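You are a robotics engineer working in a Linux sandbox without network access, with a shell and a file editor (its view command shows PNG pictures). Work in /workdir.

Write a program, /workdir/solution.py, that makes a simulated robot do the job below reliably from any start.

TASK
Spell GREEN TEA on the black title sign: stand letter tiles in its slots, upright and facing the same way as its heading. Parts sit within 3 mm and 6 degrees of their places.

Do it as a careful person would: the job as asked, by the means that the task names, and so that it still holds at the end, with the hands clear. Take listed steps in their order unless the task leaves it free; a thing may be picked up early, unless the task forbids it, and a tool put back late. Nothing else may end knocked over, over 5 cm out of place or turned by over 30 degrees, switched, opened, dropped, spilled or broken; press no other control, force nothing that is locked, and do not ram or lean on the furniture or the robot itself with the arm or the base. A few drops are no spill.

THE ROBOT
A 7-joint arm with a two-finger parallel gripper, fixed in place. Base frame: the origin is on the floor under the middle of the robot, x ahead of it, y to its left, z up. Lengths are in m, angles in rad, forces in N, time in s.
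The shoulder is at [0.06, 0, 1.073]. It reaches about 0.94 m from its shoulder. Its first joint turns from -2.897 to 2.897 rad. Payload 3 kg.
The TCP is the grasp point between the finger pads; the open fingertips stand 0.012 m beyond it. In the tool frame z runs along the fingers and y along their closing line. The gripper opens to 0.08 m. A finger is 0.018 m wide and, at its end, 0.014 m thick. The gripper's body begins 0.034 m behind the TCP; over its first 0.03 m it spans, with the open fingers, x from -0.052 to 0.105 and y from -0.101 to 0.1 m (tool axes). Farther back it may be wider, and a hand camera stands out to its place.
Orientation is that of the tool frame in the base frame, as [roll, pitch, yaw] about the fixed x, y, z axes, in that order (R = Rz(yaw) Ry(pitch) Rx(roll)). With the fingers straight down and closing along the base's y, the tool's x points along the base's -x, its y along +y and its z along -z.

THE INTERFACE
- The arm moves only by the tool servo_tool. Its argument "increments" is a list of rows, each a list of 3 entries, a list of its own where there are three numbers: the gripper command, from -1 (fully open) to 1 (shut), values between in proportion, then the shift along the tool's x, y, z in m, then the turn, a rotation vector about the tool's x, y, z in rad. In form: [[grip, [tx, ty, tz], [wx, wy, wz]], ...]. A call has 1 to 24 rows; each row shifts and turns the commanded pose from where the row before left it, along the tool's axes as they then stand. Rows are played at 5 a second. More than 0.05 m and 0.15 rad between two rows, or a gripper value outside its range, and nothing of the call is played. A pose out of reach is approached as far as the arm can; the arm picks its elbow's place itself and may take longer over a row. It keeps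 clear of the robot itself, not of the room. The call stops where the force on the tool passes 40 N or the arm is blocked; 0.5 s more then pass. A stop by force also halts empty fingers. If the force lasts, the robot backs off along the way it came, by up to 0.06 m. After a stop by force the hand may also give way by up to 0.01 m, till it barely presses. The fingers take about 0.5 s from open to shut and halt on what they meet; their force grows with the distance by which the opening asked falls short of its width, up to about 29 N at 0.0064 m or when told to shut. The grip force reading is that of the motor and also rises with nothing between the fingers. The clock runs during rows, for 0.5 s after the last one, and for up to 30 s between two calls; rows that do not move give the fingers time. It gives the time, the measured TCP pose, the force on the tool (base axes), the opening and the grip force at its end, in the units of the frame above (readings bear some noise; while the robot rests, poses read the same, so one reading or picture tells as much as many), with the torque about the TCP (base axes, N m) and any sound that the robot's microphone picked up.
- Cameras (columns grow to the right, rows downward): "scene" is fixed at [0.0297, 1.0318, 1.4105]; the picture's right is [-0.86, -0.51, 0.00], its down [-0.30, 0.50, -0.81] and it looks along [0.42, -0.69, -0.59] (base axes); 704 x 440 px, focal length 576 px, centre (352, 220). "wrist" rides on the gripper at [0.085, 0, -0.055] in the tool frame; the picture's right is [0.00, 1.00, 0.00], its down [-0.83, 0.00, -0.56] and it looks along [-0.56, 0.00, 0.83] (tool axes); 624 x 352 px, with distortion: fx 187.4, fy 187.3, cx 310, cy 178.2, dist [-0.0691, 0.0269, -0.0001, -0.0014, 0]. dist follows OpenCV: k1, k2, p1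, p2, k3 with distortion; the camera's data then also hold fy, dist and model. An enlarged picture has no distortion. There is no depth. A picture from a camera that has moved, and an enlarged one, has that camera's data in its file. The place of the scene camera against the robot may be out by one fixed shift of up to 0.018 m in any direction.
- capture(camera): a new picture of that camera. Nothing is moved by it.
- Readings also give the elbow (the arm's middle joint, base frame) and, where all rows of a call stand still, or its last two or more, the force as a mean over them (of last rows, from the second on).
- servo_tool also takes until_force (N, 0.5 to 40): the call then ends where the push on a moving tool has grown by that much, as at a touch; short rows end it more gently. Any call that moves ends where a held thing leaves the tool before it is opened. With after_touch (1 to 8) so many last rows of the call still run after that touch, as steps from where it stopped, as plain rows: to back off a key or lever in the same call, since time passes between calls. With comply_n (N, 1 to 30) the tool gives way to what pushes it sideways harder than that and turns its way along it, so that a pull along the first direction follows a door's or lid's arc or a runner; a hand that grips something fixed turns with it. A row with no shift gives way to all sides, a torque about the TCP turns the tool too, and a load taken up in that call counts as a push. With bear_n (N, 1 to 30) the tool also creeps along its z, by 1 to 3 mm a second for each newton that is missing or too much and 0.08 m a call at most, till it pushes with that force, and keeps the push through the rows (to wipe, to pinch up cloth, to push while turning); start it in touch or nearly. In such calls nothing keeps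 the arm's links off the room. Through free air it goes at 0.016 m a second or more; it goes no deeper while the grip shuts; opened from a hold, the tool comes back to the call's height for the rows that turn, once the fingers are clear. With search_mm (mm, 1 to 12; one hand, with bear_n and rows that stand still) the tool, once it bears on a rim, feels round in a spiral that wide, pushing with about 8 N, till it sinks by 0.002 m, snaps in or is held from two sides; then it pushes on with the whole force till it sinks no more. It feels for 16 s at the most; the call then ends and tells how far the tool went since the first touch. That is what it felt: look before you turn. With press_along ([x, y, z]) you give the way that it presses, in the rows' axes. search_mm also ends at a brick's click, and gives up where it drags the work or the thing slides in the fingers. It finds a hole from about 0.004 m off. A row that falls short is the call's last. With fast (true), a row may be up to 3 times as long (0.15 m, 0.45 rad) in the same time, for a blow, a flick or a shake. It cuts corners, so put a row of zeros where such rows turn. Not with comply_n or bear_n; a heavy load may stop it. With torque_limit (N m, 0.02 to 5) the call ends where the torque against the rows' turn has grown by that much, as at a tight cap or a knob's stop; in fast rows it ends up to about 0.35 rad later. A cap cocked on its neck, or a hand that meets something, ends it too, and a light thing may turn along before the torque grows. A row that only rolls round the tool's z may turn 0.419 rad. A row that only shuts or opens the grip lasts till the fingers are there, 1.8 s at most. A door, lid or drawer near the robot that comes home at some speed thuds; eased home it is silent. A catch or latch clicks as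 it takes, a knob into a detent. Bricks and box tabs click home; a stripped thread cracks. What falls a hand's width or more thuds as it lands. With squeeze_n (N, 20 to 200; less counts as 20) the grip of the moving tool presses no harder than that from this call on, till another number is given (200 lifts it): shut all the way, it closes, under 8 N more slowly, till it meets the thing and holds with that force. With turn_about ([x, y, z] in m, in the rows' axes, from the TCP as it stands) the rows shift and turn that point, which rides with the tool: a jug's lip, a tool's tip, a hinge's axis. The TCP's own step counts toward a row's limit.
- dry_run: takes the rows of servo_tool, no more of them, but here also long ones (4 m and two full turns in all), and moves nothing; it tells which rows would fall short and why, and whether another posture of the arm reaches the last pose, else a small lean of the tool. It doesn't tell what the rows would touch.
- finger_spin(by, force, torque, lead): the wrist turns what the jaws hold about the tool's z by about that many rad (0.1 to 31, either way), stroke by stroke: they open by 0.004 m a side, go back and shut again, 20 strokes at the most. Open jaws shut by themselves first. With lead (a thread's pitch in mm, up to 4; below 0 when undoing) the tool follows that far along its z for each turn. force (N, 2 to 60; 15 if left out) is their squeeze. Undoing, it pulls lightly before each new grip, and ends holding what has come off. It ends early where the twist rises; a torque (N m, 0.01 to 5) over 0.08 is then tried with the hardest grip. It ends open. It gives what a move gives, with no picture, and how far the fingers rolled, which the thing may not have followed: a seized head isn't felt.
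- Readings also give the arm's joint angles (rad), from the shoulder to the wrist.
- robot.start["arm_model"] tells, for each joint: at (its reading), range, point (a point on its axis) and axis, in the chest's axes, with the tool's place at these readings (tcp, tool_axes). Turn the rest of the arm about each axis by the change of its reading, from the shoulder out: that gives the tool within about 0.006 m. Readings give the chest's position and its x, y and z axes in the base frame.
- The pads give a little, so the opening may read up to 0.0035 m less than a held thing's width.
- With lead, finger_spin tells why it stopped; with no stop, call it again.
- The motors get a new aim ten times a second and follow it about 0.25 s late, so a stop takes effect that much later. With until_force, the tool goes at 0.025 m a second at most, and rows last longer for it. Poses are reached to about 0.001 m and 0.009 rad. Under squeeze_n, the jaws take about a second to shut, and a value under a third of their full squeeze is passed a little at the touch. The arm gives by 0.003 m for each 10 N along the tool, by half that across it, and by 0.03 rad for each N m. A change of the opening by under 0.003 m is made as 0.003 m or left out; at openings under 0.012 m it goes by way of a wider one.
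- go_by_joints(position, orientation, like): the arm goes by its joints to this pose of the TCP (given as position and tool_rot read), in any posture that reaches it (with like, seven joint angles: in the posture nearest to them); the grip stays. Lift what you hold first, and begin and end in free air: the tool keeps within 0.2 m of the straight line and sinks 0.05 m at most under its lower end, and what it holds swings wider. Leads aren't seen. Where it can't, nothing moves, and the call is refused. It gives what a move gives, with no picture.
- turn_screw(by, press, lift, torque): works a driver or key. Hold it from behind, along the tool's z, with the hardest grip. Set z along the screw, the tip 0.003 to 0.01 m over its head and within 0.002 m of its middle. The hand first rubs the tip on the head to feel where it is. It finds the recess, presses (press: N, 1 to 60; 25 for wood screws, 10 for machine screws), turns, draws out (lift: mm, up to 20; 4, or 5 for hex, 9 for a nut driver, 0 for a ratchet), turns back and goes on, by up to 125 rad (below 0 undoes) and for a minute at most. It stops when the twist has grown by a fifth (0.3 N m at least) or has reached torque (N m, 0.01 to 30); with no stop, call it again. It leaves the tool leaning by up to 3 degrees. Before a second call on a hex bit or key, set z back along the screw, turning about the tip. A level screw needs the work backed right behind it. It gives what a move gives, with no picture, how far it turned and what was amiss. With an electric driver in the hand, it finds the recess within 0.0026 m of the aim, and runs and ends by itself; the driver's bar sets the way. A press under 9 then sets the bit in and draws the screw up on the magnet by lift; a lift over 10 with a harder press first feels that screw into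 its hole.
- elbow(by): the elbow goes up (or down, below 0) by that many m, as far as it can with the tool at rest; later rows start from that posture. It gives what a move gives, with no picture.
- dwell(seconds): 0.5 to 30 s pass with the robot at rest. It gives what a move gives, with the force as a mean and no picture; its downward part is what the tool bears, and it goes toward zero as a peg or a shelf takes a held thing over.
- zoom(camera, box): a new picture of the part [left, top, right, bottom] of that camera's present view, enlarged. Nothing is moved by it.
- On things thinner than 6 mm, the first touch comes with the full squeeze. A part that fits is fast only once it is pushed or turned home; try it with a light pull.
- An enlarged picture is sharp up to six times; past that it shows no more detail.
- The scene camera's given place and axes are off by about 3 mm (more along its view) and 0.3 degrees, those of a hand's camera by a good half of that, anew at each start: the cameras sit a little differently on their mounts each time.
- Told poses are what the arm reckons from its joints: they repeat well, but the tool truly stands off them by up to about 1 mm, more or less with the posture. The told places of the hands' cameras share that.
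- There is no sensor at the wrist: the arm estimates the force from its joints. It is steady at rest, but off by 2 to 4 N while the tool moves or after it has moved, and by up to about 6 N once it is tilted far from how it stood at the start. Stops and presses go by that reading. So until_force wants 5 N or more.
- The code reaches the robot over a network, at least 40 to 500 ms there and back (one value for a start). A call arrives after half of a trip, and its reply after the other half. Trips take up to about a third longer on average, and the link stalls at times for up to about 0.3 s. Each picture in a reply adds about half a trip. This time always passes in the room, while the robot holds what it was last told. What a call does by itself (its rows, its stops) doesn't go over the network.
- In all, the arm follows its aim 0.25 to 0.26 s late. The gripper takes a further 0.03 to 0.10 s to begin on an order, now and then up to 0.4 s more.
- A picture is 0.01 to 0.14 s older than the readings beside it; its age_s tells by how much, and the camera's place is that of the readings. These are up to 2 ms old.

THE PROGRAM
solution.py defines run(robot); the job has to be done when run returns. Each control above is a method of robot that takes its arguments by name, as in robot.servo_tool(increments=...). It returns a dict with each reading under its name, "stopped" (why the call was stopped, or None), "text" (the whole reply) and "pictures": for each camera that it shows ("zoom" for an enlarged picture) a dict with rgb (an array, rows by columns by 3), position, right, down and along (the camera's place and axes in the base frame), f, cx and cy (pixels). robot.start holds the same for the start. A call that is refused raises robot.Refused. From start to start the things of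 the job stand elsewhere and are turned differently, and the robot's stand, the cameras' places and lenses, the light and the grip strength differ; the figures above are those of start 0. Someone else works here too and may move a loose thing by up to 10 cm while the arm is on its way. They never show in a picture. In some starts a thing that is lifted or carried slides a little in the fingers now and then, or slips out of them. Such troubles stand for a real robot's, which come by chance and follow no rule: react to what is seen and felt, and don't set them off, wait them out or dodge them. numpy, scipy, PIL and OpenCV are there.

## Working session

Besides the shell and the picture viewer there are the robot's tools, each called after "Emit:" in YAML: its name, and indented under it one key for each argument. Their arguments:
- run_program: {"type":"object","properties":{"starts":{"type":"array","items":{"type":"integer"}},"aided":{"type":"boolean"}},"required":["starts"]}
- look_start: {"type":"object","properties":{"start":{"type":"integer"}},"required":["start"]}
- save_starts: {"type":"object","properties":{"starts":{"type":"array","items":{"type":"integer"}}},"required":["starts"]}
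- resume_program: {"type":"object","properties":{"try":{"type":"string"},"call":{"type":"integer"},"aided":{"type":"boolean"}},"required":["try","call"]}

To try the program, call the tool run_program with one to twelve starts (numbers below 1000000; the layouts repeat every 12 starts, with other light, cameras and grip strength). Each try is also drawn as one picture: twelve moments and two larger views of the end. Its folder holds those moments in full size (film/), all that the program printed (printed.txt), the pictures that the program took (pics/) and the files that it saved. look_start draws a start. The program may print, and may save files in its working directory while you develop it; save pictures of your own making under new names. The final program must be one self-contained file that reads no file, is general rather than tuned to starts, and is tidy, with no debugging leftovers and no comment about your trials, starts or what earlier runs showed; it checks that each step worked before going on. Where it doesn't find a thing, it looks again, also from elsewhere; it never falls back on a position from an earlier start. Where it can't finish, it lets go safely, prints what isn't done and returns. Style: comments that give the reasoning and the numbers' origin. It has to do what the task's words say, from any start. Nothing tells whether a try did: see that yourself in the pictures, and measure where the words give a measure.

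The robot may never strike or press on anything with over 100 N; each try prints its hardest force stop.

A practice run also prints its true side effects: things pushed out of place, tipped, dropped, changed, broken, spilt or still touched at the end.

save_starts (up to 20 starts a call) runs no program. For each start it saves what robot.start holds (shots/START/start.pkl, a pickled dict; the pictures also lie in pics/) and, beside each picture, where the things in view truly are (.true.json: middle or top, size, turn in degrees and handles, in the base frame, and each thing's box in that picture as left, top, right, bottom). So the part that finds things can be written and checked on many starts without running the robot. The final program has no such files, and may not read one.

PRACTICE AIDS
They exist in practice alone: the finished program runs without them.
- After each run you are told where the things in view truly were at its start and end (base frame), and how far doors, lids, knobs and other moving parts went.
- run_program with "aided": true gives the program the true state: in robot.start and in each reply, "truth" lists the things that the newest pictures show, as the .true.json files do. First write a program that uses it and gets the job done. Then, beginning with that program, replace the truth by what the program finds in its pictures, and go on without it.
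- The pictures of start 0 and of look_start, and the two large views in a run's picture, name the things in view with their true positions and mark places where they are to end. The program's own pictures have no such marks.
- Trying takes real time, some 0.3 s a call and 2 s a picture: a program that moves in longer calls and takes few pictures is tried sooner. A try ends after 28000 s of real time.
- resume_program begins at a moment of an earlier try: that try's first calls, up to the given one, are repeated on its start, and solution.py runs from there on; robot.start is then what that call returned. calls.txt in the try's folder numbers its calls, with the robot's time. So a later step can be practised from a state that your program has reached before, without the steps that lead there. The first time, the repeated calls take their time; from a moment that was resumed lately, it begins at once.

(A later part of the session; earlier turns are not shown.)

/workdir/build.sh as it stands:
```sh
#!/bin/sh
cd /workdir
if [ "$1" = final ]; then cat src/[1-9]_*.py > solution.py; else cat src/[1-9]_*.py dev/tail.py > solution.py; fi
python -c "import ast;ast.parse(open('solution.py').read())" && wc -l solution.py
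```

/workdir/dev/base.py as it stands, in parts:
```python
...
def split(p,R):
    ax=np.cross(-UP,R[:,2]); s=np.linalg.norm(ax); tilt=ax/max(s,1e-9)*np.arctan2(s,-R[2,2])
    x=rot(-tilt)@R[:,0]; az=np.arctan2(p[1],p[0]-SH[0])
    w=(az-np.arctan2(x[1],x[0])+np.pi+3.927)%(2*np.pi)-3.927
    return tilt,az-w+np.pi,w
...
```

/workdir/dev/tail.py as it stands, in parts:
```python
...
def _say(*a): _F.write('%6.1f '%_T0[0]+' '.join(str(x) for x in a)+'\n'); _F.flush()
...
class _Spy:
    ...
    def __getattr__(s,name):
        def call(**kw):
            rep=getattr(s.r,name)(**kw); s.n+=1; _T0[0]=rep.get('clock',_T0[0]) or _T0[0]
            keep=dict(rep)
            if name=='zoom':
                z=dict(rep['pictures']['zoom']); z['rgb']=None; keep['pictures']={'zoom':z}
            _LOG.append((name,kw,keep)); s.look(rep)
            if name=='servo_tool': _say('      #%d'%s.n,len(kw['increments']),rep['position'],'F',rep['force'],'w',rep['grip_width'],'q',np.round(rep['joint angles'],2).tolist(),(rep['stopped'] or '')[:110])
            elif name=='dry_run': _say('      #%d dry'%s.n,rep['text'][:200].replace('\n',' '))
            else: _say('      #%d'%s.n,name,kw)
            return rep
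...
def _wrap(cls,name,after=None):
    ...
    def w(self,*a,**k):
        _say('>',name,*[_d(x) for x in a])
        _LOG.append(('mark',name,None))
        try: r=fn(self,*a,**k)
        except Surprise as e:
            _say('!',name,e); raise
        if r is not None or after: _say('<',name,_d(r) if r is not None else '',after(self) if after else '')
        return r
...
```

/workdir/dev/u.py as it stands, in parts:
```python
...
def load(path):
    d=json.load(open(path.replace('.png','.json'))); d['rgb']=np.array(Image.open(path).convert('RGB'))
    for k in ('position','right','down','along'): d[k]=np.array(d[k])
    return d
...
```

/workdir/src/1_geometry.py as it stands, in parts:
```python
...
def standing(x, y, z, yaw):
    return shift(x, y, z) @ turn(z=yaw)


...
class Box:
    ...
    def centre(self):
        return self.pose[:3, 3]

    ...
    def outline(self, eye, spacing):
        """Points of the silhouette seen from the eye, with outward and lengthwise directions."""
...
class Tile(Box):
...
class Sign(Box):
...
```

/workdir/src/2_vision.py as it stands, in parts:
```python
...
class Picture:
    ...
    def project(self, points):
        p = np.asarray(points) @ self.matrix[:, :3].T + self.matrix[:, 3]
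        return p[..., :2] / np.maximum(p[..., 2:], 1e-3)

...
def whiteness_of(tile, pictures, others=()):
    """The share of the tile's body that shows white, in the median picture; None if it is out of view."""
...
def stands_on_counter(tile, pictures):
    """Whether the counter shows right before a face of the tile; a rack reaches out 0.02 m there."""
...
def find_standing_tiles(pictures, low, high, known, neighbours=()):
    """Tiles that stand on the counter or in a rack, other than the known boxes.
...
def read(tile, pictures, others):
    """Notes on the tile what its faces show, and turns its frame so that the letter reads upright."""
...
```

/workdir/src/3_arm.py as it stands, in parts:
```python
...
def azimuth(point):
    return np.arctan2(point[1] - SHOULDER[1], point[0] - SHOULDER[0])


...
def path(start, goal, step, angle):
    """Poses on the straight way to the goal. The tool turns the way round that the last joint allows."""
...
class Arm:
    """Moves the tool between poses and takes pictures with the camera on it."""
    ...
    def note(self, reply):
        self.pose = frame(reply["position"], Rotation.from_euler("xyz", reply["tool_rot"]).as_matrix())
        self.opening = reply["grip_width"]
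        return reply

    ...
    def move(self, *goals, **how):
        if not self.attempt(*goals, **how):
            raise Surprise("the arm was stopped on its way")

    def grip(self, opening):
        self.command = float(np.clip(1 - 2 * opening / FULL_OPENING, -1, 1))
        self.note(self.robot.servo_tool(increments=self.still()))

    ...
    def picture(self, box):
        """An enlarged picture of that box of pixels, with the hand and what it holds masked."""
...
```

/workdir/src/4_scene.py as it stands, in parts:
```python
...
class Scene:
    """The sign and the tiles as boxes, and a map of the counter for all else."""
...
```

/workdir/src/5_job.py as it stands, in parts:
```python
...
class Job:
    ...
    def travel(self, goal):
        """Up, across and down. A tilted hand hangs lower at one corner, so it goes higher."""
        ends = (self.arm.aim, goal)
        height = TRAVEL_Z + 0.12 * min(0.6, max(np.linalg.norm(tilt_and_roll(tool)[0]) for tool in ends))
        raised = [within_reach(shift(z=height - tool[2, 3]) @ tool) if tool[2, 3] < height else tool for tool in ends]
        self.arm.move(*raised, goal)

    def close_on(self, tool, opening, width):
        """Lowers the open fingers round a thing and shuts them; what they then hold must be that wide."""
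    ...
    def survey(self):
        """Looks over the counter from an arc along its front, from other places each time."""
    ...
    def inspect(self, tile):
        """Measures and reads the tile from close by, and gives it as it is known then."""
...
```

```bash
cd /workdir && wc -l solution.py src/*; sed -n 1,75p runs/007_start6/trace.txt | cut -c1-190
```

```text
  1503 solution.py
   192 src/1_geometry.py
   370 src/2_vision.py
   185 src/3_arm.py
   288 src/4_scene.py
   402 src/5_job.py
  2940 total
   0.0       TRUTH letter e tile [0.296, 0.646, 0.836] -35.0 0
   0.0       TRUTH letter e tile [0.65, 0.227, 0.836] -21.0 0
   0.0 > survey
   4.4       #1 19 [-0.0967, 0.5119, 1.1199] F [-1.8, -0.7, 0.2] w 0.0799 q [1.58, -0.13, 0.28, 2.11, 0.04, 1.06, -0.03] 
   4.4       #2 zoom {'camera': 'wrist', 'box': [110, 0, 510, 225]}
   6.6       #3 7 [0.0447, 0.5352, 1.1202] F [-1.6, -0.9, 0.5] w 0.0799 q [1.42, -0.13, 0.17, 2.11, 0.03, 1.06, -0.02] 
   6.6       #4 zoom {'camera': 'wrist', 'box': [110, 0, 510, 225]}
   8.7       #5 7 [0.1868, 0.52, 1.1199] F [-2.7, 0.0, 0.4] w 0.0799 q [1.37, -0.12, -0.04, 2.11, -0.0, 1.06, -0.0] 
   8.7       #6 zoom {'camera': 'wrist', 'box': [110, 0, 510, 225]}
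  10.8       #7 7 [0.32, 0.4678, 1.1201] F [-0.5, -0.8, 0.0] w 0.0799 q [1.21, -0.12, -0.14, 2.11, -0.02, 1.06, 0.02] 
  10.8       #8 zoom {'camera': 'wrist', 'box': [110, 0, 510, 225]}
  12.9       #9 7 [0.4339, 0.3821, 1.1206] F [-2.6, 0.4, -0.3] w 0.0799 q [1.06, -0.13, -0.25, 2.11, -0.03, 1.06, 0.03] 
  12.9       #10 zoom {'camera': 'wrist', 'box': [110, 0, 510, 225]}
  15.1       #11 7 [0.522, 0.2704, 1.1208] F [-1.3, 0.3, -0.1] w 0.0799 q [0.9, -0.13, -0.36, 2.11, -0.05, 1.06, 0.04] 
  15.1       #12 zoom {'camera': 'wrist', 'box': [110, 0, 510, 225]}
  17.2       #13 7 [0.5766, 0.1381, 1.1207] F [-1.5, -1.7, 0.6] w 0.0799 q [0.83, -0.15, -0.55, 2.11, -0.09, 1.06, 0.06] 
  17.2       #14 zoom {'camera': 'wrist', 'box': [110, 0, 510, 225]}
  19.3       #15 7 [0.5949, -0.0033, 1.1201] F [-1.7, -1.6, 0.1] w 0.0799 q [0.67, -0.16, -0.64, 2.11, -0.11, 1.06, 0.08] 
  19.3       #16 zoom {'camera': 'wrist', 'box': [110, 0, 510, 225]}
  19.3 > locate_sign [8] [-0.5207 -0.4521] [0.954  0.8962]
  19.3 < locate_sign  (0.5073 0.4653 0.8176 yaw -34.4 tilt 0.1)set()
  19.3 > take_stock [8] [-0.5207 -0.4521] [0.954  0.8962]
  19.3 < take_stock  
           Tile[{1} (0.1339 0.6178 0.8299 yaw 146.4 tilt 0.0) rim 0.800]
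           Tile[M (0.2516 0.5812 0.8364 yaw -36.1 tilt 0.0) rim 0.816]
           Tile[E (0.2946 0.6435 0.8363 yaw -35.0 tilt 0.0) rim 0.816]
           Tile[A (0.6205 0.1556 0.8350 yaw -20.3 tilt 0.0) rim 0.816]
           Tile[E (0.2128 0.6078 0.8361 yaw -34.0 tilt 0.0) rim 0.816]
           Tile[S (0.2173 0.6968 0.8366 yaw -34.7 tilt 0.0) rim 0.816]
           Tile[R (0.2560 0.6702 0.8360 yaw -35.6 tilt 0.0) rim 0.816]
           Tile[- (0.6473 0.2266 0.8350 yaw 159.4 tilt 0.0) rim 0.816]
           Tile[K (0.6686 0.1370 0.8351 yaw -21.4 tilt 0.0) rim 0.816]
           Tile[- (0.6917 0.2102 0.8344 yaw 159.0 tilt 0.0) rim 0.816]
           Tile[- (0.7355 0.1934 0.8345 yaw 159.4 tilt 0.0) rim 0.816]
           Tile[N (0.7083 0.1221 0.8350 yaw -20.1 tilt 0.0) rim 0.816]
  19.3 > work_on 7
  19.3 > inspect Tile[A (0.6205 0.1556 0.8350 yaw -20.3 tilt 0.0) rim 0.816]
  24.5       #17 8 [0.6456, 0.0488, 0.962] F [-1.7, -0.5, 0.8] w 0.0799 q [0.7, 0.3, -0.65, 2.05, 0.24, 0.86, 0.27] 
  24.5       #18 zoom {'camera': 'wrist', 'box': [370, 32, 509, 147]}
  26.8       #19 8 [0.7072, 0.2186, 0.9614] F [-2.0, -1.2, 0.2] w 0.0799 q [0.76, 0.58, -0.53, 1.62, 0.33, 1.03, 0.49] 
  26.8       #20 zoom {'camera': 'wrist', 'box': [109, 32, 249, 147]}
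  26.8 < inspect Tile[A (0.6208 0.1566 0.8356 yaw -19.4 tilt 0.0) rim 0.816] 
  26.8 > take Tile[A (0.6208 0.1566 0.8356 yaw -19.4 tilt 0.0) rim 0.816] Grip[c 0.00 (0.6208 0.1566 0.8536 yaw -19.4 tilt 0.0) open 0.034 sp 0.225 roll -2.53]
  26.8       #21 dry every row is in reach
  28.3       #22 1 [0.7072, 0.2185, 0.9615] F [-2.0, -1.1, 0.0] w 0.0343 q [0.76, 0.58, -0.53, 1.62, 0.33, 1.03, 0.49] 
  33.7       #23 24 [0.6276, 0.1613, 0.9526] F [-0.5, -0.9, 0.8] w 0.0343 q [0.38, 0.26, -0.11, 2.04, 0.04, 0.83, -2.31] 
  35.2       #24 5 [0.6202, 0.1562, 0.8904] F [-0.8, 0.0, 1.2] w 0.0343 q [0.39, 0.35, -0.12, 2.1, 0.06, 0.69, -2.57] 
  37.6       #25 9 [0.6205, 0.1566, 0.8551] F [-1.1, -1.1, 0.4] w 0.0343 q [0.37, 0.42, -0.1, 2.1, 0.07, 0.62, -2.58] 
  38.6       #26 1 [0.6206, 0.1566, 0.8551] F [-1.0, -1.0, 0.5] w 0.0139 q [0.37, 0.42, -0.1, 2.1, 0.07, 0.62, -2.58] 
  40.0       TRUTH letter a tile [0.623, 0.156, 0.851] -19.0 0
  40.0       #27 4 [0.6208, 0.1564, 0.87] F [-1.7, -1.0, -1.2] w 0.0139 q [0.37, 0.39, -0.1, 2.1, 0.06, 0.65, -2.57] 
  40.0 > seat 7
  40.0 > measure_sign (0.6368 0.3765 0.9534 yaw -34.4 tilt 0.1) 0.1570
  42.5       #28 10 [0.6103, 0.3394, 0.9544] F [-0.6, -0.3, 0.7] w 0.0139 q [0.6, 0.42, -0.06, 1.8, 0.03, 0.92, -2.01] 
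  42.5       #29 zoom {'camera': 'wrist', 'box': [198, 66, 308, 206]}
  44.5       #30 6 [0.6612, 0.4133, 0.9542] F [-1.3, -0.4, -0.5] w 0.0139 q [0.62, 0.68, -0.03, 1.37, 0.02, 1.09, -1.95] 
  44.5       #31 zoom {'camera': 'wrist', 'box': [307, 66, 416, 206]}
  44.5    fit Sign 0.97
  44.5 < measure_sign  (0.5104 0.4662 0.8173 yaw -34.3 tilt 0.0)
  44.5 > measure_held
  44.5       #32 zoom {'camera': 'wrist', 'box': [262, 159, 350, 320]}
  44.5    fit Tile 1.00
  44.5 < measure_held  [ 4.82  0.38 19.81] [0.12 0.03 0.  ]
  44.5 > lower_into 7 [0 0]
  46.6       #33 6 [0.6358, 0.3805, 0.9067] F [-1.7, -1.1, 0.4] w 0.0139 q [0.63, 0.61, -0.05, 1.62, 0.04, 0.91, -1.98] 
  48.0       #34 4 [0.6355, 0.3807, 0.8972] F [-0.8, -1.5, -0.1] w 0.0139 q [0.63, 0.62, -0.05, 1.62, 0.04, 0.89, -1.98] 
  49.1       #35 3 [0.637, 0.381, 0.8912] F [-1.6, -1.3, 0.1] w 0.0139 q [0.63, 0.64, -0.05, 1.62, 0.04, 0.89, -1.98] 
  50.1       #36 2 [0.636, 0.3803, 0.8868] F [-1.9, -1.5, 0.1] w 0.0139 q [0.63, 0.64, -0.05, 1.63, 0.04, 0.88, -1.98] 
  52.7       TRUTH letter a tile [0.639, 0.379, 0.851] -34.0 0
  52.7       #37 10 [0.6365, 0.3808, 0.8701] F [-2.4, -2.8, 3.5] w 0.0139 q [0.62, 0.67, -0.04, 1.62, 0.04, 0.85, -1.98] 
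  52.7 < lower_into True 
  53.6       #38 1 [0.636, 0.3814, 0.8686] F [-2.1, -0.9, 0.5] w 0.0281 q [0.62, 0.67, -0.04, 1.62, 0.04, 0.85, -1.98] 
  55.0       #39 4 [0.6362, 0.3817, 0.9039] F [-1.6, -0.9, 0.4] w 0.0281 q [0.62, 0.62, -0.04, 1.62, 0.03, 0.91, -1.98] 
  55.0 > check_seated 7
  57.0       #40 7 [0.5949, 0.3124, 0.9732] F [0.1, 0.0, -0.1] w 0.0281 q [0.57, 0.32, -0.04, 1.91, 0.01, 0.92, -2.03] 
```

```bash
cd /workdir && grep -n -B6 '! inspect' runs/007_start6/trace.txt | cut -c1-170 | head -40; grep -B3 '! survey' runs/007_start6/trace.txt | cut -c1-250 | head -24; grep -E 'measure_held [^ ]|measure_sign \(|lower_into (T|F)' runs/007_start6/trace.txt | cut -c1-120 | grep '<'
```

```text
121-  98.0 > work_on 5
122-  98.0 > inspect Tile[{1} (0.1339 0.6178 0.8299 yaw 146.4 tilt 0.0) rim 0.800]
123- 102.3       #68 18 [0.1343, 0.7272, 0.9567] F [-2.0, -1.2, 1.1] w 0.0281 q [1.06, 0.77, 0.57, 1.35, -0.42, 1.14, -0.88] 
124- 102.3       #69 zoom {'camera': 'wrist', 'box': [368, 33, 509, 147]}
125- 104.6       #70 8 [0.035, 0.5771, 0.9564] F [-0.5, -0.3, 0.3] w 0.0281 q [0.9, 0.3, 0.74, 2.08, -0.27, 0.85, -0.76] 
126- 104.6       #71 zoom {'camera': 'wrist', 'box': [111, 32, 253, 147]}
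127: 104.6 ! inspect a tile is not where it was
--
236- 188.8 > work_on 5
237- 188.8 > inspect Tile[R (0.2563 0.6707 0.8362 yaw -34.6 tilt 0.0) rim 0.816]
238- 190.6       #128 5 [0.3565, 0.7092, 0.9611] F [-0.8, 0.3, 0.6] w 0.0281 q [-1.45, -1.1, 2.12, 1.02, 0.88, 1.41, 1.46] 
239- 190.6       #129 zoom {'camera': 'wrist', 'box': [108, 29, 250, 147]}
240- 192.9       #130 8 [0.2545, 0.5606, 0.9602] F [0.0, 0.1, 0.4] w 0.0281 q [-0.78, -0.72, 1.86, 1.97, 0.8, 1.09, 1.32] 
241- 192.9       #131 zoom {'camera': 'wrist', 'box': [371, 31, 514, 148]}
242: 192.9 ! inspect a tile is not where it was
--
544- 426.4 > inspect Tile[R (0.2558 0.6699 0.8363 yaw -34.4 tilt 0.0) rim 0.816]
545- 431.9       #300 24 [0.2667, 0.5523, 0.9633] F [-0.3, 0.5, -0.3] w 0.0281 q [0.4, 0.37, 0.87, 2.02, -0.36, 0.91, 1.81] 
546- 433.3       #301 4 [0.2544, 0.5619, 0.9623] F [-1.4, 0.3, 0.3] w 0.0281 q [0.47, 0.37, 0.82, 2.0, -0.34, 0.91, 2.07] 
547- 433.3       #302 zoom {'camera': 'wrist', 'box': [369, 34, 507, 148]}
548- 435.6       #303 8 [0.3568, 0.7102, 0.9618] F [-2.1, -0.5, 0.7] w 0.0281 q [0.87, 0.92, 0.55, 1.04, -0.45, 1.29, 1.95] 
549- 435.6       #304 zoom {'camera': 'wrist', 'box': [107, 31, 249, 147]}
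550: 435.6 ! inspect a tile is not where it was
--
581- 455.9 > work_on 1
582- 455.9 > inspect Tile[R (0.2560 0.6701 0.8353 yaw -35.8 tilt 0.0) rim 0.816]
583- 463.4       #321 20 [0.2524, 0.5633, 0.9635] F [-1.4, -0.4, -0.3] w 0.0281 q [-1.08, -0.39, 2.26, 2.0, 0.39, 0.91, 1.61] 
584- 463.4       #322 zoom {'camera': 'wrist', 'box': [366, 36, 497, 147]}
585- 465.7       #323 8 [0.3577, 0.7063, 0.9604] F [-1.9, -1.2, -0.3] w 0.0281 q [-1.58, -0.96, 2.44, 1.06, 0.58, 1.31, 1.57] 
586- 465.7       #324 zoom {'camera': 'wrist', 'box': [108, 29, 250, 146]}
587: 465.7 ! inspect a tile is not where it was
--
621- 488.9 > work_on 1
622- 488.9 > inspect Tile[R (0.2562 0.6707 0.8357 yaw -36.2 tilt 0.0) rim 0.816]
623- 497.5       #344 23 [0.2516, 0.5615, 0.9627] F [-2.1, 1.3, 0.4] w 0.0281 q [-1.17, -0.35, 2.37, 2.02, 0.32, 0.89, 1.66] 
624- 497.5       #345 zoom {'camera': 'wrist', 'box': [369, 33, 505, 146]}
625- 499.8       #346 8 [0.3579, 0.7067, 0.9628] F [-1.0, -0.3, -0.2] w 0.0281 q [-1.56, -0.96, 2.41, 1.06, 0.61, 1.31, 1.57] 
626- 499.8       #347 zoom {'camera': 'wrist', 'box': [110, 32, 249, 146]}
627: 499.8 ! inspect a tile is not where it was
--
 608.6       #423 7 [-0.0742, 0.4567, 1.1203] F [-1.0, 1.0, 0.4] w 0.0281 q [1.27, -0.35, 0.53, 2.29, 0.21, 1.07, -0.17] 
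 608.6       #424 zoom {'camera': 'wrist', 'box': [110, 0, 510, 225]}
 612.3       #425 7 [-0.1868, 0.4045, 1.1207] F [-1.4, 1.2, 0.8] w 0.0281 q [2.84, -0.39, -0.65, 2.29, -0.27, 1.09, 0.22] 
 612.3 ! survey the arm was stopped on its way
--
 642.1       #450 7 [0.4097, 0.4704, 1.1205] F [-1.9, 1.1, 0.3] w 0.0281 q [2.66, -0.3, -1.61, 1.92, -0.35, 1.13, 0.24] 
 642.1       #451 zoom {'camera': 'wrist', 'box': [110, 0, 510, 225]}
 643.8       #452 7 [0.2892, 0.5371, 1.1213] F [-1.4, -1.2, 1.0] w 0.0281 q [2.86, -0.32, -1.57, 1.93, -0.37, 1.13, 0.25] 
 643.8 ! survey the arm was stopped on its way
 643.8 > survey
 647.4       #453 16 [-0.1806, 0.4011, 1.1207] F [-1.1, 0.4, -0.7] w 0.0281 q [2.83, -0.42, -0.64, 2.31, -0.29, 1.09, 0.23] 
 647.4 ! survey the arm was stopped on its way
--
 677.5       #478 7 [0.4097, 0.4699, 1.1196] F [-1.2, -0.2, 1.3] w 0.0281 q [2.66, -0.3, -1.62, 1.92, -0.34, 1.13, 0.24] 
 677.5       #479 zoom {'camera': 'wrist', 'box': [110, 0, 510, 225]}
 679.9       #480 7 [0.2918, 0.5355, 1.1198] F [-1.6, 0.7, 1.6] w 0.0281 q [2.86, -0.32, -1.57, 1.93, -0.37, 1.13, 0.26] 
 679.9 ! survey the arm was stopped on its way
 679.9 > survey
 683.3       #481 16 [-0.1787, 0.4011, 1.1199] F [-2.9, -0.5, -0.5] w 0.0281 q [2.81, -0.42, -0.63, 2.32, -0.29, 1.08, 0.22] 
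 683.3 ! survey the arm was stopped on its way
--
 700.9       #497 zoom {'camera': 'wrist', 'box': [110, 0, 510, 225]}
 700.9 > locate_sign [8] [-0.5211 -0.4521] [0.955  0.8969]
 700.9 ! locate_sign the sign is not to be seen
  52.7 < lower_into True 
  93.8 < lower_into True 
 259.7 < lower_into False 
 271.6 < lower_into True 
 312.2 < lower_into False 
 324.6 < lower_into False 
 336.6 < lower_into True 
 374.2 < lower_into True 
 409.8 < lower_into False 
 421.7 < lower_into True 
```

```bash
cd /workdir && cat > dev/lib.py <<'E'
import sys,pickle,time,glob,re,os
from PIL import Image
exec(''.join(open(f).read() for f in sorted(glob.glob('/workdir/src/[1-9]_*.py'))))
np.set_printoptions(precision=2,suppress=True,linewidth=200)
class Run:
    def __init__(s,name):
        s.dir='/workdir/runs/'+name; s.log=pickle.load(open(s.dir+'/log.pkl','rb')); s.calls={}; s.marks={}
        files=sorted(glob.glob(s.dir+'/pics/*_zoom.png'),key=lambda f:int(os.path.basename(f).split('_')[0])); n=0; k=0; s.file={}
        for name,kw,rep in s.log[1:]:
            if name=='mark': s.marks.setdefault(n,[]).append((kw,rep)); continue
            n+=1; s.calls[n]=(name,kw,rep)
            if name=='zoom': s.file[n]=files[k] if k<len(files) else None; k+=1
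        s.start=s.log[0][2]
    def zoom(s,camera,box):
        rep=s.calls[s.n][2]; z=dict(rep['pictures']['zoom']); z['rgb']=np.array(Image.open(s.file[s.n]).convert('RGB')); return {'pictures':{'zoom':z}}
    def state(s,n):
        m=[r for k in range(n,-1,-1) for _,r in s.marks.get(k,[])[::-1] if r][0]
        sc=Scene(); sc.filled=set(m['filled']); sc.sign=None if m['sign'] is None else Sign(m['sign'])
        for d in m['tiles']:
            t=Tile(d['pose']); t.__dict__.update(d); sc.tiles.append(t)
        return sc,m['held']
    def pic(s,n,held=None):
        arm=Arm(s); k=n
        while k>0 and s.calls[k][0]!='servo_tool': k-=1
        if k: arm.note(s.calls[k][2])
        arm.held=held; s.n=n; s.arm=arm
        return arm.picture(s.calls[n][1]['box'])
def show(p,boxes=(),marks=(),mask=None):
    im=np.clip(p.rgb*80,0,255).astype(np.uint8)[...,::-1].copy(); im[~p.open]//=2
    if mask is not None: im[mask&~ndimage.binary_erosion(mask)]=(255,128,0)
    for m in [b.outline(p.eye,0.002)[0] for b in boxes]+list(marks):
        for u,v in p.project(m): cv2.circle(im,(int(round(u)),int(round(v))),1,(0,0,255),-1)
    return im
def save(ims,cols=2,name='/workdir/dev/m.png',scale=1):
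    ims=[cv2.resize(i,(624,350)) for i in ims]; ims+=[ims[0]*0]*(-len(ims)%cols)
    cv2.imwrite(name,cv2.resize(np.vstack([np.hstack(ims[i:i+cols]) for i in range(0,len(ims),cols)]),None,fx=scale,fy=scale,interpolation=cv2.INTER_AREA))
E
python - <<'E'
s=open('/workdir/dev/tail.py').read()
s=s.replace("_LOG.append(('mark',name,None))","_LOG.append(('mark',name,dict(sign=self.scene.sign and self.scene.sign.pose,filled=set(self.scene.filled),held=self.arm.held,tiles=[dict(t.__dict__) for t in self.scene.tiles])))")
s=s.replace("if name=='servo_tool': _say('      #%d'%s.n,len(kw['increments']),","if 'position' in rep and name!='zoom': _say('      #%d'%s.n,len(kw['increments']) if name=='servo_tool' else name,")
open('/workdir/dev/tail.py','w').write(s)
E
cat > dev/a.py <<'E'
exec(open('/workdir/dev/lib.py').read())
r=Run('007_start6'); print(len(r.file),ls:=len(glob.glob(r.dir+'/pics/*_zoom.png')))
ims=[]
for ns,c,rim in (((69,71),standing(0.1339,0.6178,0.8299,np.radians(146.4)),0.8),((129,131),standing(0.2563,0.6707,0.8362,np.radians(-34.6)),0.816)):
    P=[r.pic(n) for n in ns]; t=Tile(c,rim)
    ims+=[show(p,[t],mask=p.tile) for p in P]
    print(stands_on_counter(t,P),whiteness_of(t,P),[_.centre for _ in find_standing_tiles(P,t.centre[:2]-.05,t.centre[:2]+.05,[])])
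save(ims)
E
python dev/a.py; grep -A7 -E '> lower_into' runs/007_start6/trace.txt | grep -v TRUTH | cut -c1-140 | sed -n 17,70p;  grep -E '< measure_(held|sign)' runs/007_start6/trace.txt | cut -c1-120
```

```text
211 211
True 0.74901265 []
False 0.66830045 []
 250.7 > lower_into 4 [0 0]
 252.9       #171 6 [0.5174, 0.4624, 0.9032] F [-0.9, -0.6, 1.3] w 0.0139 q [-0.17, 1.02, 1.22, 1.74, -1.03, 1.19, -1.18] 
 254.2       #172 4 [0.5182, 0.4621, 0.8929] F [-2.4, -0.5, 0.8] w 0.0139 q [-0.16, 1.03, 1.2, 1.74, -1.04, 1.17, -1.18] 
 255.2       #173 2 [0.5185, 0.4628, 0.8885] F [-2.4, -1.3, 0.3] w 0.0139 q [-0.16, 1.03, 1.2, 1.74, -1.04, 1.17, -1.18] 
 256.2       #174 2 [0.5184, 0.4629, 0.8838] F [-2.3, -0.6, 0.1] w 0.0139 q [-0.16, 1.03, 1.19, 1.74, -1.05, 1.16, -1.18] 
 258.1       #175 10 [0.5185, 0.462, 0.88] F [-2.8, -2.3, 2.1] w 0.0139 q [-0.15, 1.03, 1.18, 1.74, -1.05, 1.15, -1.18] stopped in row 7: th
 259.7       #176 5 [0.5185, 0.4622, 0.8944] F [-0.6, -0.9, -0.2] w 0.0139 q [-0.16, 1.02, 1.2, 1.74, -1.03, 1.17, -1.19] 
 259.7 < lower_into False 
--
 263.4 > lower_into 4 [0 0]
 265.5       #182 6 [0.5176, 0.4627, 0.9023] F [-0.9, 0.9, 0.8] w 0.0139 q [-0.17, 1.0, 1.21, 1.74, -1.03, 1.17, -1.2] 
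 266.9       #183 4 [0.5178, 0.4632, 0.8929] F [-1.2, 0.8, 1.4] w 0.0139 q [-0.16, 1.01, 1.19, 1.74, -1.03, 1.15, -1.19] 
 267.9       #184 2 [0.5186, 0.4627, 0.8879] F [-1.5, 0.3, 1.9] w 0.0139 q [-0.16, 1.02, 1.18, 1.74, -1.04, 1.15, -1.19] 
 268.8       #185 2 [0.5179, 0.462, 0.8848] F [-1.1, 0.2, 1.1] w 0.0139 q [-0.16, 1.02, 1.18, 1.75, -1.04, 1.14, -1.19] 
 271.6       #186 11 [0.5182, 0.4616, 0.8674] F [-0.5, -2.3, 6.9] w 0.0139 q [-0.14, 1.03, 1.15, 1.75, -1.06, 1.12, -1.18] 
 271.6 < lower_into True 
--
 303.2 > lower_into 3 [0 0]
 305.3       #208 6 [0.4821, 0.4878, 0.9034] F [-2.2, -1.0, 0.4] w 0.0139 q [-0.08, 0.93, 1.15, 1.77, -0.94, 1.12, -1.14] 
 306.7       #209 4 [0.482, 0.488, 0.8928] F [-2.4, -1.2, 1.5] w 0.0139 q [-0.08, 0.95, 1.15, 1.77, -0.97, 1.12, -1.13] 
 307.7       #210 2 [0.4821, 0.4877, 0.8886] F [-2.1, -1.2, 0.9] w 0.0139 q [-0.08, 0.96, 1.14, 1.77, -0.98, 1.11, -1.13] 
 308.6       #211 2 [0.4812, 0.4871, 0.8847] F [-2.5, -0.8, 0.7] w 0.0139 q [-0.08, 0.96, 1.14, 1.78, -0.98, 1.1, -1.13] 
 310.6       #212 11 [0.4821, 0.4868, 0.8803] F [-2.3, -0.9, 1.2] w 0.0139 q [-0.07, 0.96, 1.13, 1.77, -0.98, 1.09, -1.13] stopped in row 7:
 312.2       #213 5 [0.4821, 0.4876, 0.8947] F [-2.5, -0.3, -1.1] w 0.0139 q [-0.08, 0.94, 1.14, 1.77, -0.96, 1.11, -1.14] 
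 312.2 < lower_into False 
--
 315.9 > lower_into 3 [0 0]
 318.0       #219 6 [0.4812, 0.4881, 0.9025] F [-2.2, 0.8, 0.4] w 0.0139 q [-0.08, 0.92, 1.14, 1.78, -0.95, 1.11, -1.15] 
 319.4       #220 4 [0.4814, 0.4879, 0.8927] F [-3.7, -0.6, -0.2] w 0.0139 q [-0.08, 0.94, 1.14, 1.78, -0.97, 1.11, -1.14] 
 320.3       #221 2 [0.4816, 0.488, 0.888] F [-3.4, -0.5, -0.1] w 0.0139 q [-0.07, 0.95, 1.13, 1.78, -0.98, 1.1, -1.13] 
 321.3       #222 2 [0.4817, 0.4881, 0.8838] F [-3.1, -0.8, -0.4] w 0.0139 q [-0.07, 0.95, 1.13, 1.78, -0.98, 1.1, -1.13] 
 323.1       #223 10 [0.4817, 0.4876, 0.8809] F [-2.3, -1.0, 1.3] w 0.0139 q [-0.06, 0.95, 1.12, 1.78, -0.98, 1.09, -1.13] stopped in row 6:
 324.6       #224 5 [0.4817, 0.4873, 0.8952] F [-1.6, 0.8, 0.0] w 0.0139 q [-0.08, 0.93, 1.14, 1.78, -0.96, 1.11, -1.14] 
 324.6 < lower_into False 
--
 328.3 > lower_into 3 [0.0008 0]
 330.5       #230 6 [0.4822, 0.487, 0.9024] F [-2.5, -0.7, 0.8] w 0.0139 q [-0.08, 0.92, 1.14, 1.78, -0.94, 1.1, -1.15] 
 331.8       #231 4 [0.4823, 0.487, 0.8928] F [-1.7, -1.1, 0.1] w 0.0139 q [-0.07, 0.93, 1.12, 1.78, -0.95, 1.09, -1.15] 
 332.8       #232 2 [0.4826, 0.487, 0.8882] F [-1.4, -0.4, 0.3] w 0.0139 q [-0.07, 0.93, 1.12, 1.78, -0.96, 1.08, -1.15] 
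 333.8       #233 2 [0.4824, 0.487, 0.8847] F [-0.7, 0.0, 0.3] w 0.0139 q [-0.06, 0.94, 1.11, 1.78, -0.96, 1.08, -1.15] 
 336.6       #234 11 [0.4822, 0.4868, 0.8677] F [-3.8, -3.9, 2.9] w 0.0139 q [-0.06, 0.97, 1.1, 1.78, -0.99, 1.07, -1.13] 
 336.6 < lower_into True 
--
 365.8 > lower_into 0 [0 0]
 367.9       #255 6 [0.3814, 0.5538, 0.9031] F [-1.7, 0.0, -0.1] w 0.0139 q [0.34, 0.64, 0.79, 1.83, -0.57, 0.91, 2.0] 
 369.3       #256 4 [0.3816, 0.5542, 0.8941] F [-1.7, -0.6, 0.3] w 0.0139 q [0.41, 0.62, 0.7, 1.84, -0.52, 0.87, 1.96] 
 370.4       #257 3 [0.3811, 0.5537, 0.8886] F [-1.8, 0.4, 0.1] w 0.0139 q [0.42, 0.63, 0.7, 1.84, -0.52, 0.86, 1.97] 
 371.4       #258 2 [0.3803, 0.5546, 0.8858] F [-1.7, 0.0, -0.1] w 0.0139 q [0.42, 0.63, 0.69, 1.84, -0.53, 0.85, 1.97] 
 374.2       #259 11 [0.381, 0.5546, 0.8692] F [-1.2, -1.2, 5.8] w 0.0139 q [0.48, 0.64, 0.62, 1.84, -0.5, 0.82, 1.96] 
 374.2 < lower_into True 
--
 400.9 > lower_into 2 [0 0]
 403.0       #280 6 [0.4467, 0.5115, 0.9013] F [-1.5, -0.7, 0.6] w 0.0139 q [-0.01, 0.89, 1.12, 1.8, -0.92, 1.08, -1.09] 
 404.4       #281 4 [0.4468, 0.5118, 0.8909] F [-1.3, -0.5, 1.3] w 0.0139 q [0.0, 0.9, 1.1, 1.8, -0.93, 1.06, -1.09] 
  44.5 < measure_sign  (0.5104 0.4662 0.8173 yaw -34.3 tilt 0.0)
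  44.5 < measure_held  [ 4.82  0.38 19.81] [0.12 0.03 0.  ]
  85.3 < measure_sign  (0.5104 0.4669 0.8168 yaw -34.1 tilt 0.1)
  85.3 < measure_held  [ 4.91  0.44 17.55] [-0.02  0.45  0.01]
 250.7 < measure_sign  (0.5107 0.4671 0.8168 yaw -34.1 tilt 0.1)
 250.7 < measure_held  [ 2.13  0.43 17.46] [-0.    0.05  0.01]
 263.4 < measure_sign  (0.5108 0.4671 0.8167 yaw -34.1 tilt 0.1)
 263.4 < measure_held  [ 2.21  0.43 17.41] [ 0.01 -0.01  0.01]
 303.2 < measure_sign  (0.5110 0.4673 0.8169 yaw -34.1 tilt 0.1)
 303.2 < measure_held  [ 4.55  0.26 17.46] [ 0.43  0.05 -0.02]
 315.9 < measure_sign  (0.5110 0.4673 0.8166 yaw -34.1 tilt 0.1)
 315.9 < measure_held  [ 4.58  0.42 17.43] [ 0.08 -0.02  0.  ]
 328.3 < measure_sign  (0.5110 0.4671 0.8170 yaw -34.1 tilt 0.1)
 328.3 < measure_held  [ 4.48  0.42 17.51] [0.04 0.06 0.01]
 365.8 < measure_sign  (0.5079 0.4684 0.8162 yaw -34.1 tilt 0.1)
 365.8 < measure_held  [ 3.63  0.35 19.11] [ 0.19 -0.05 -0.03]
 400.9 < measure_sign  (0.5112 0.4675 0.8170 yaw -34.1 tilt 0.1)
 400.9 < measure_held  [ 4.62  0.41 16.42] [0.06 0.02 0.01]
 413.4 < measure_sign  (0.5113 0.4673 0.8174 yaw -34.1 tilt 0.1)
 413.4 < measure_held  [ 4.79  0.43 16.3 ] [ 0.02 -0.09  0.01]
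```

View /workdir/dev/m.png

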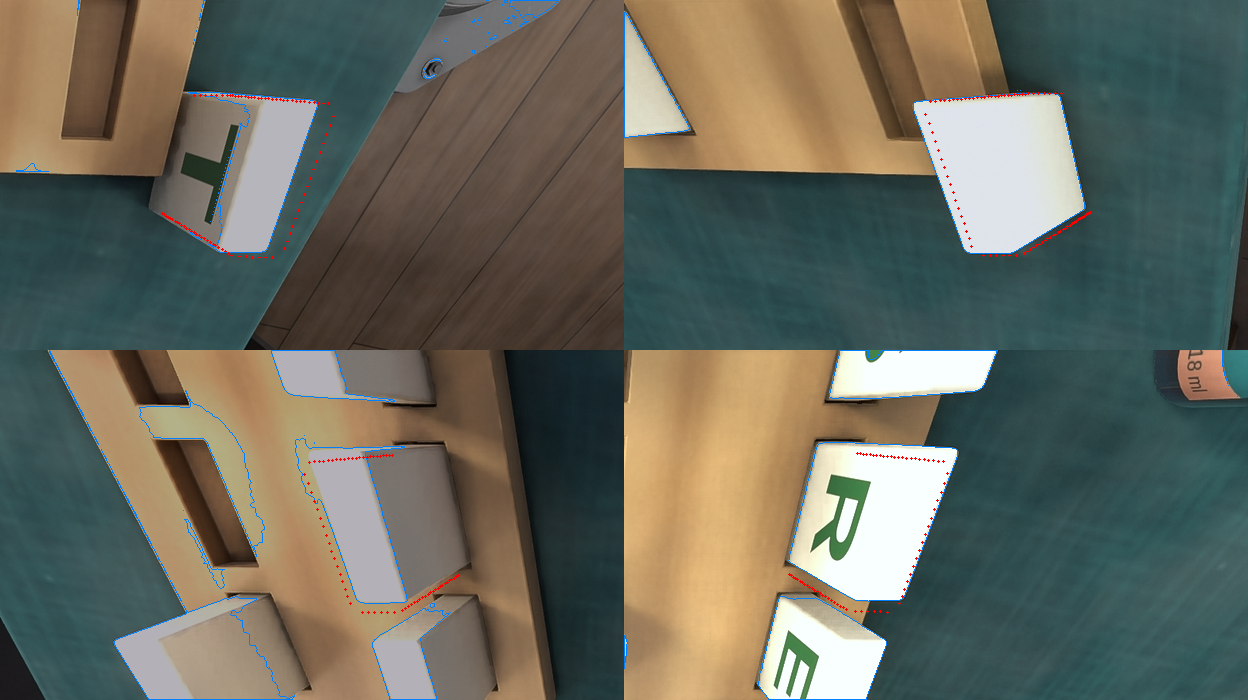

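```bash
cd /workdir && python - <<'E'
s=open('src/3_arm.py').read()
s=s.replace('''        self.opening = reply["grip_width"]
''','''        self.opening, self.joints = reply["grip_width"], reply["joint angles"]
''')
s=s.replace('''    def grip(self, opening):''','''    def raise_elbow(self):
        """The arm lets its elbow stray sideways a little with every turn; the third joint shows by how much."""
        if abs(self.joints[2]) > 0.2:
            self.note(self.robot.elbow(by=0.2))

    def grip(self, opening):''')
open('src/3_arm.py','w').write(s)
s=open('src/5_job.py').read()
s=s.replace('''        self.arm.move(*raised, goal)
''','''        self.arm.move(*raised, goal)
        self.arm.raise_elbow()
''')
open('src/5_job.py','w').write(s)
E
cat > dev/exp_looks.py <<'E'

def _run(robot):
    job=Job(robot); job.survey()
    for t in sorted(job.scene.tiles,key=lambda t:azimuth(t.centre))[::1]:
        try: job.inspect(t)
        except Surprise as e: pass
E
./build.sh && cat dev/exp_looks.py >> solution.py
```

```text
1509 solution.py
```

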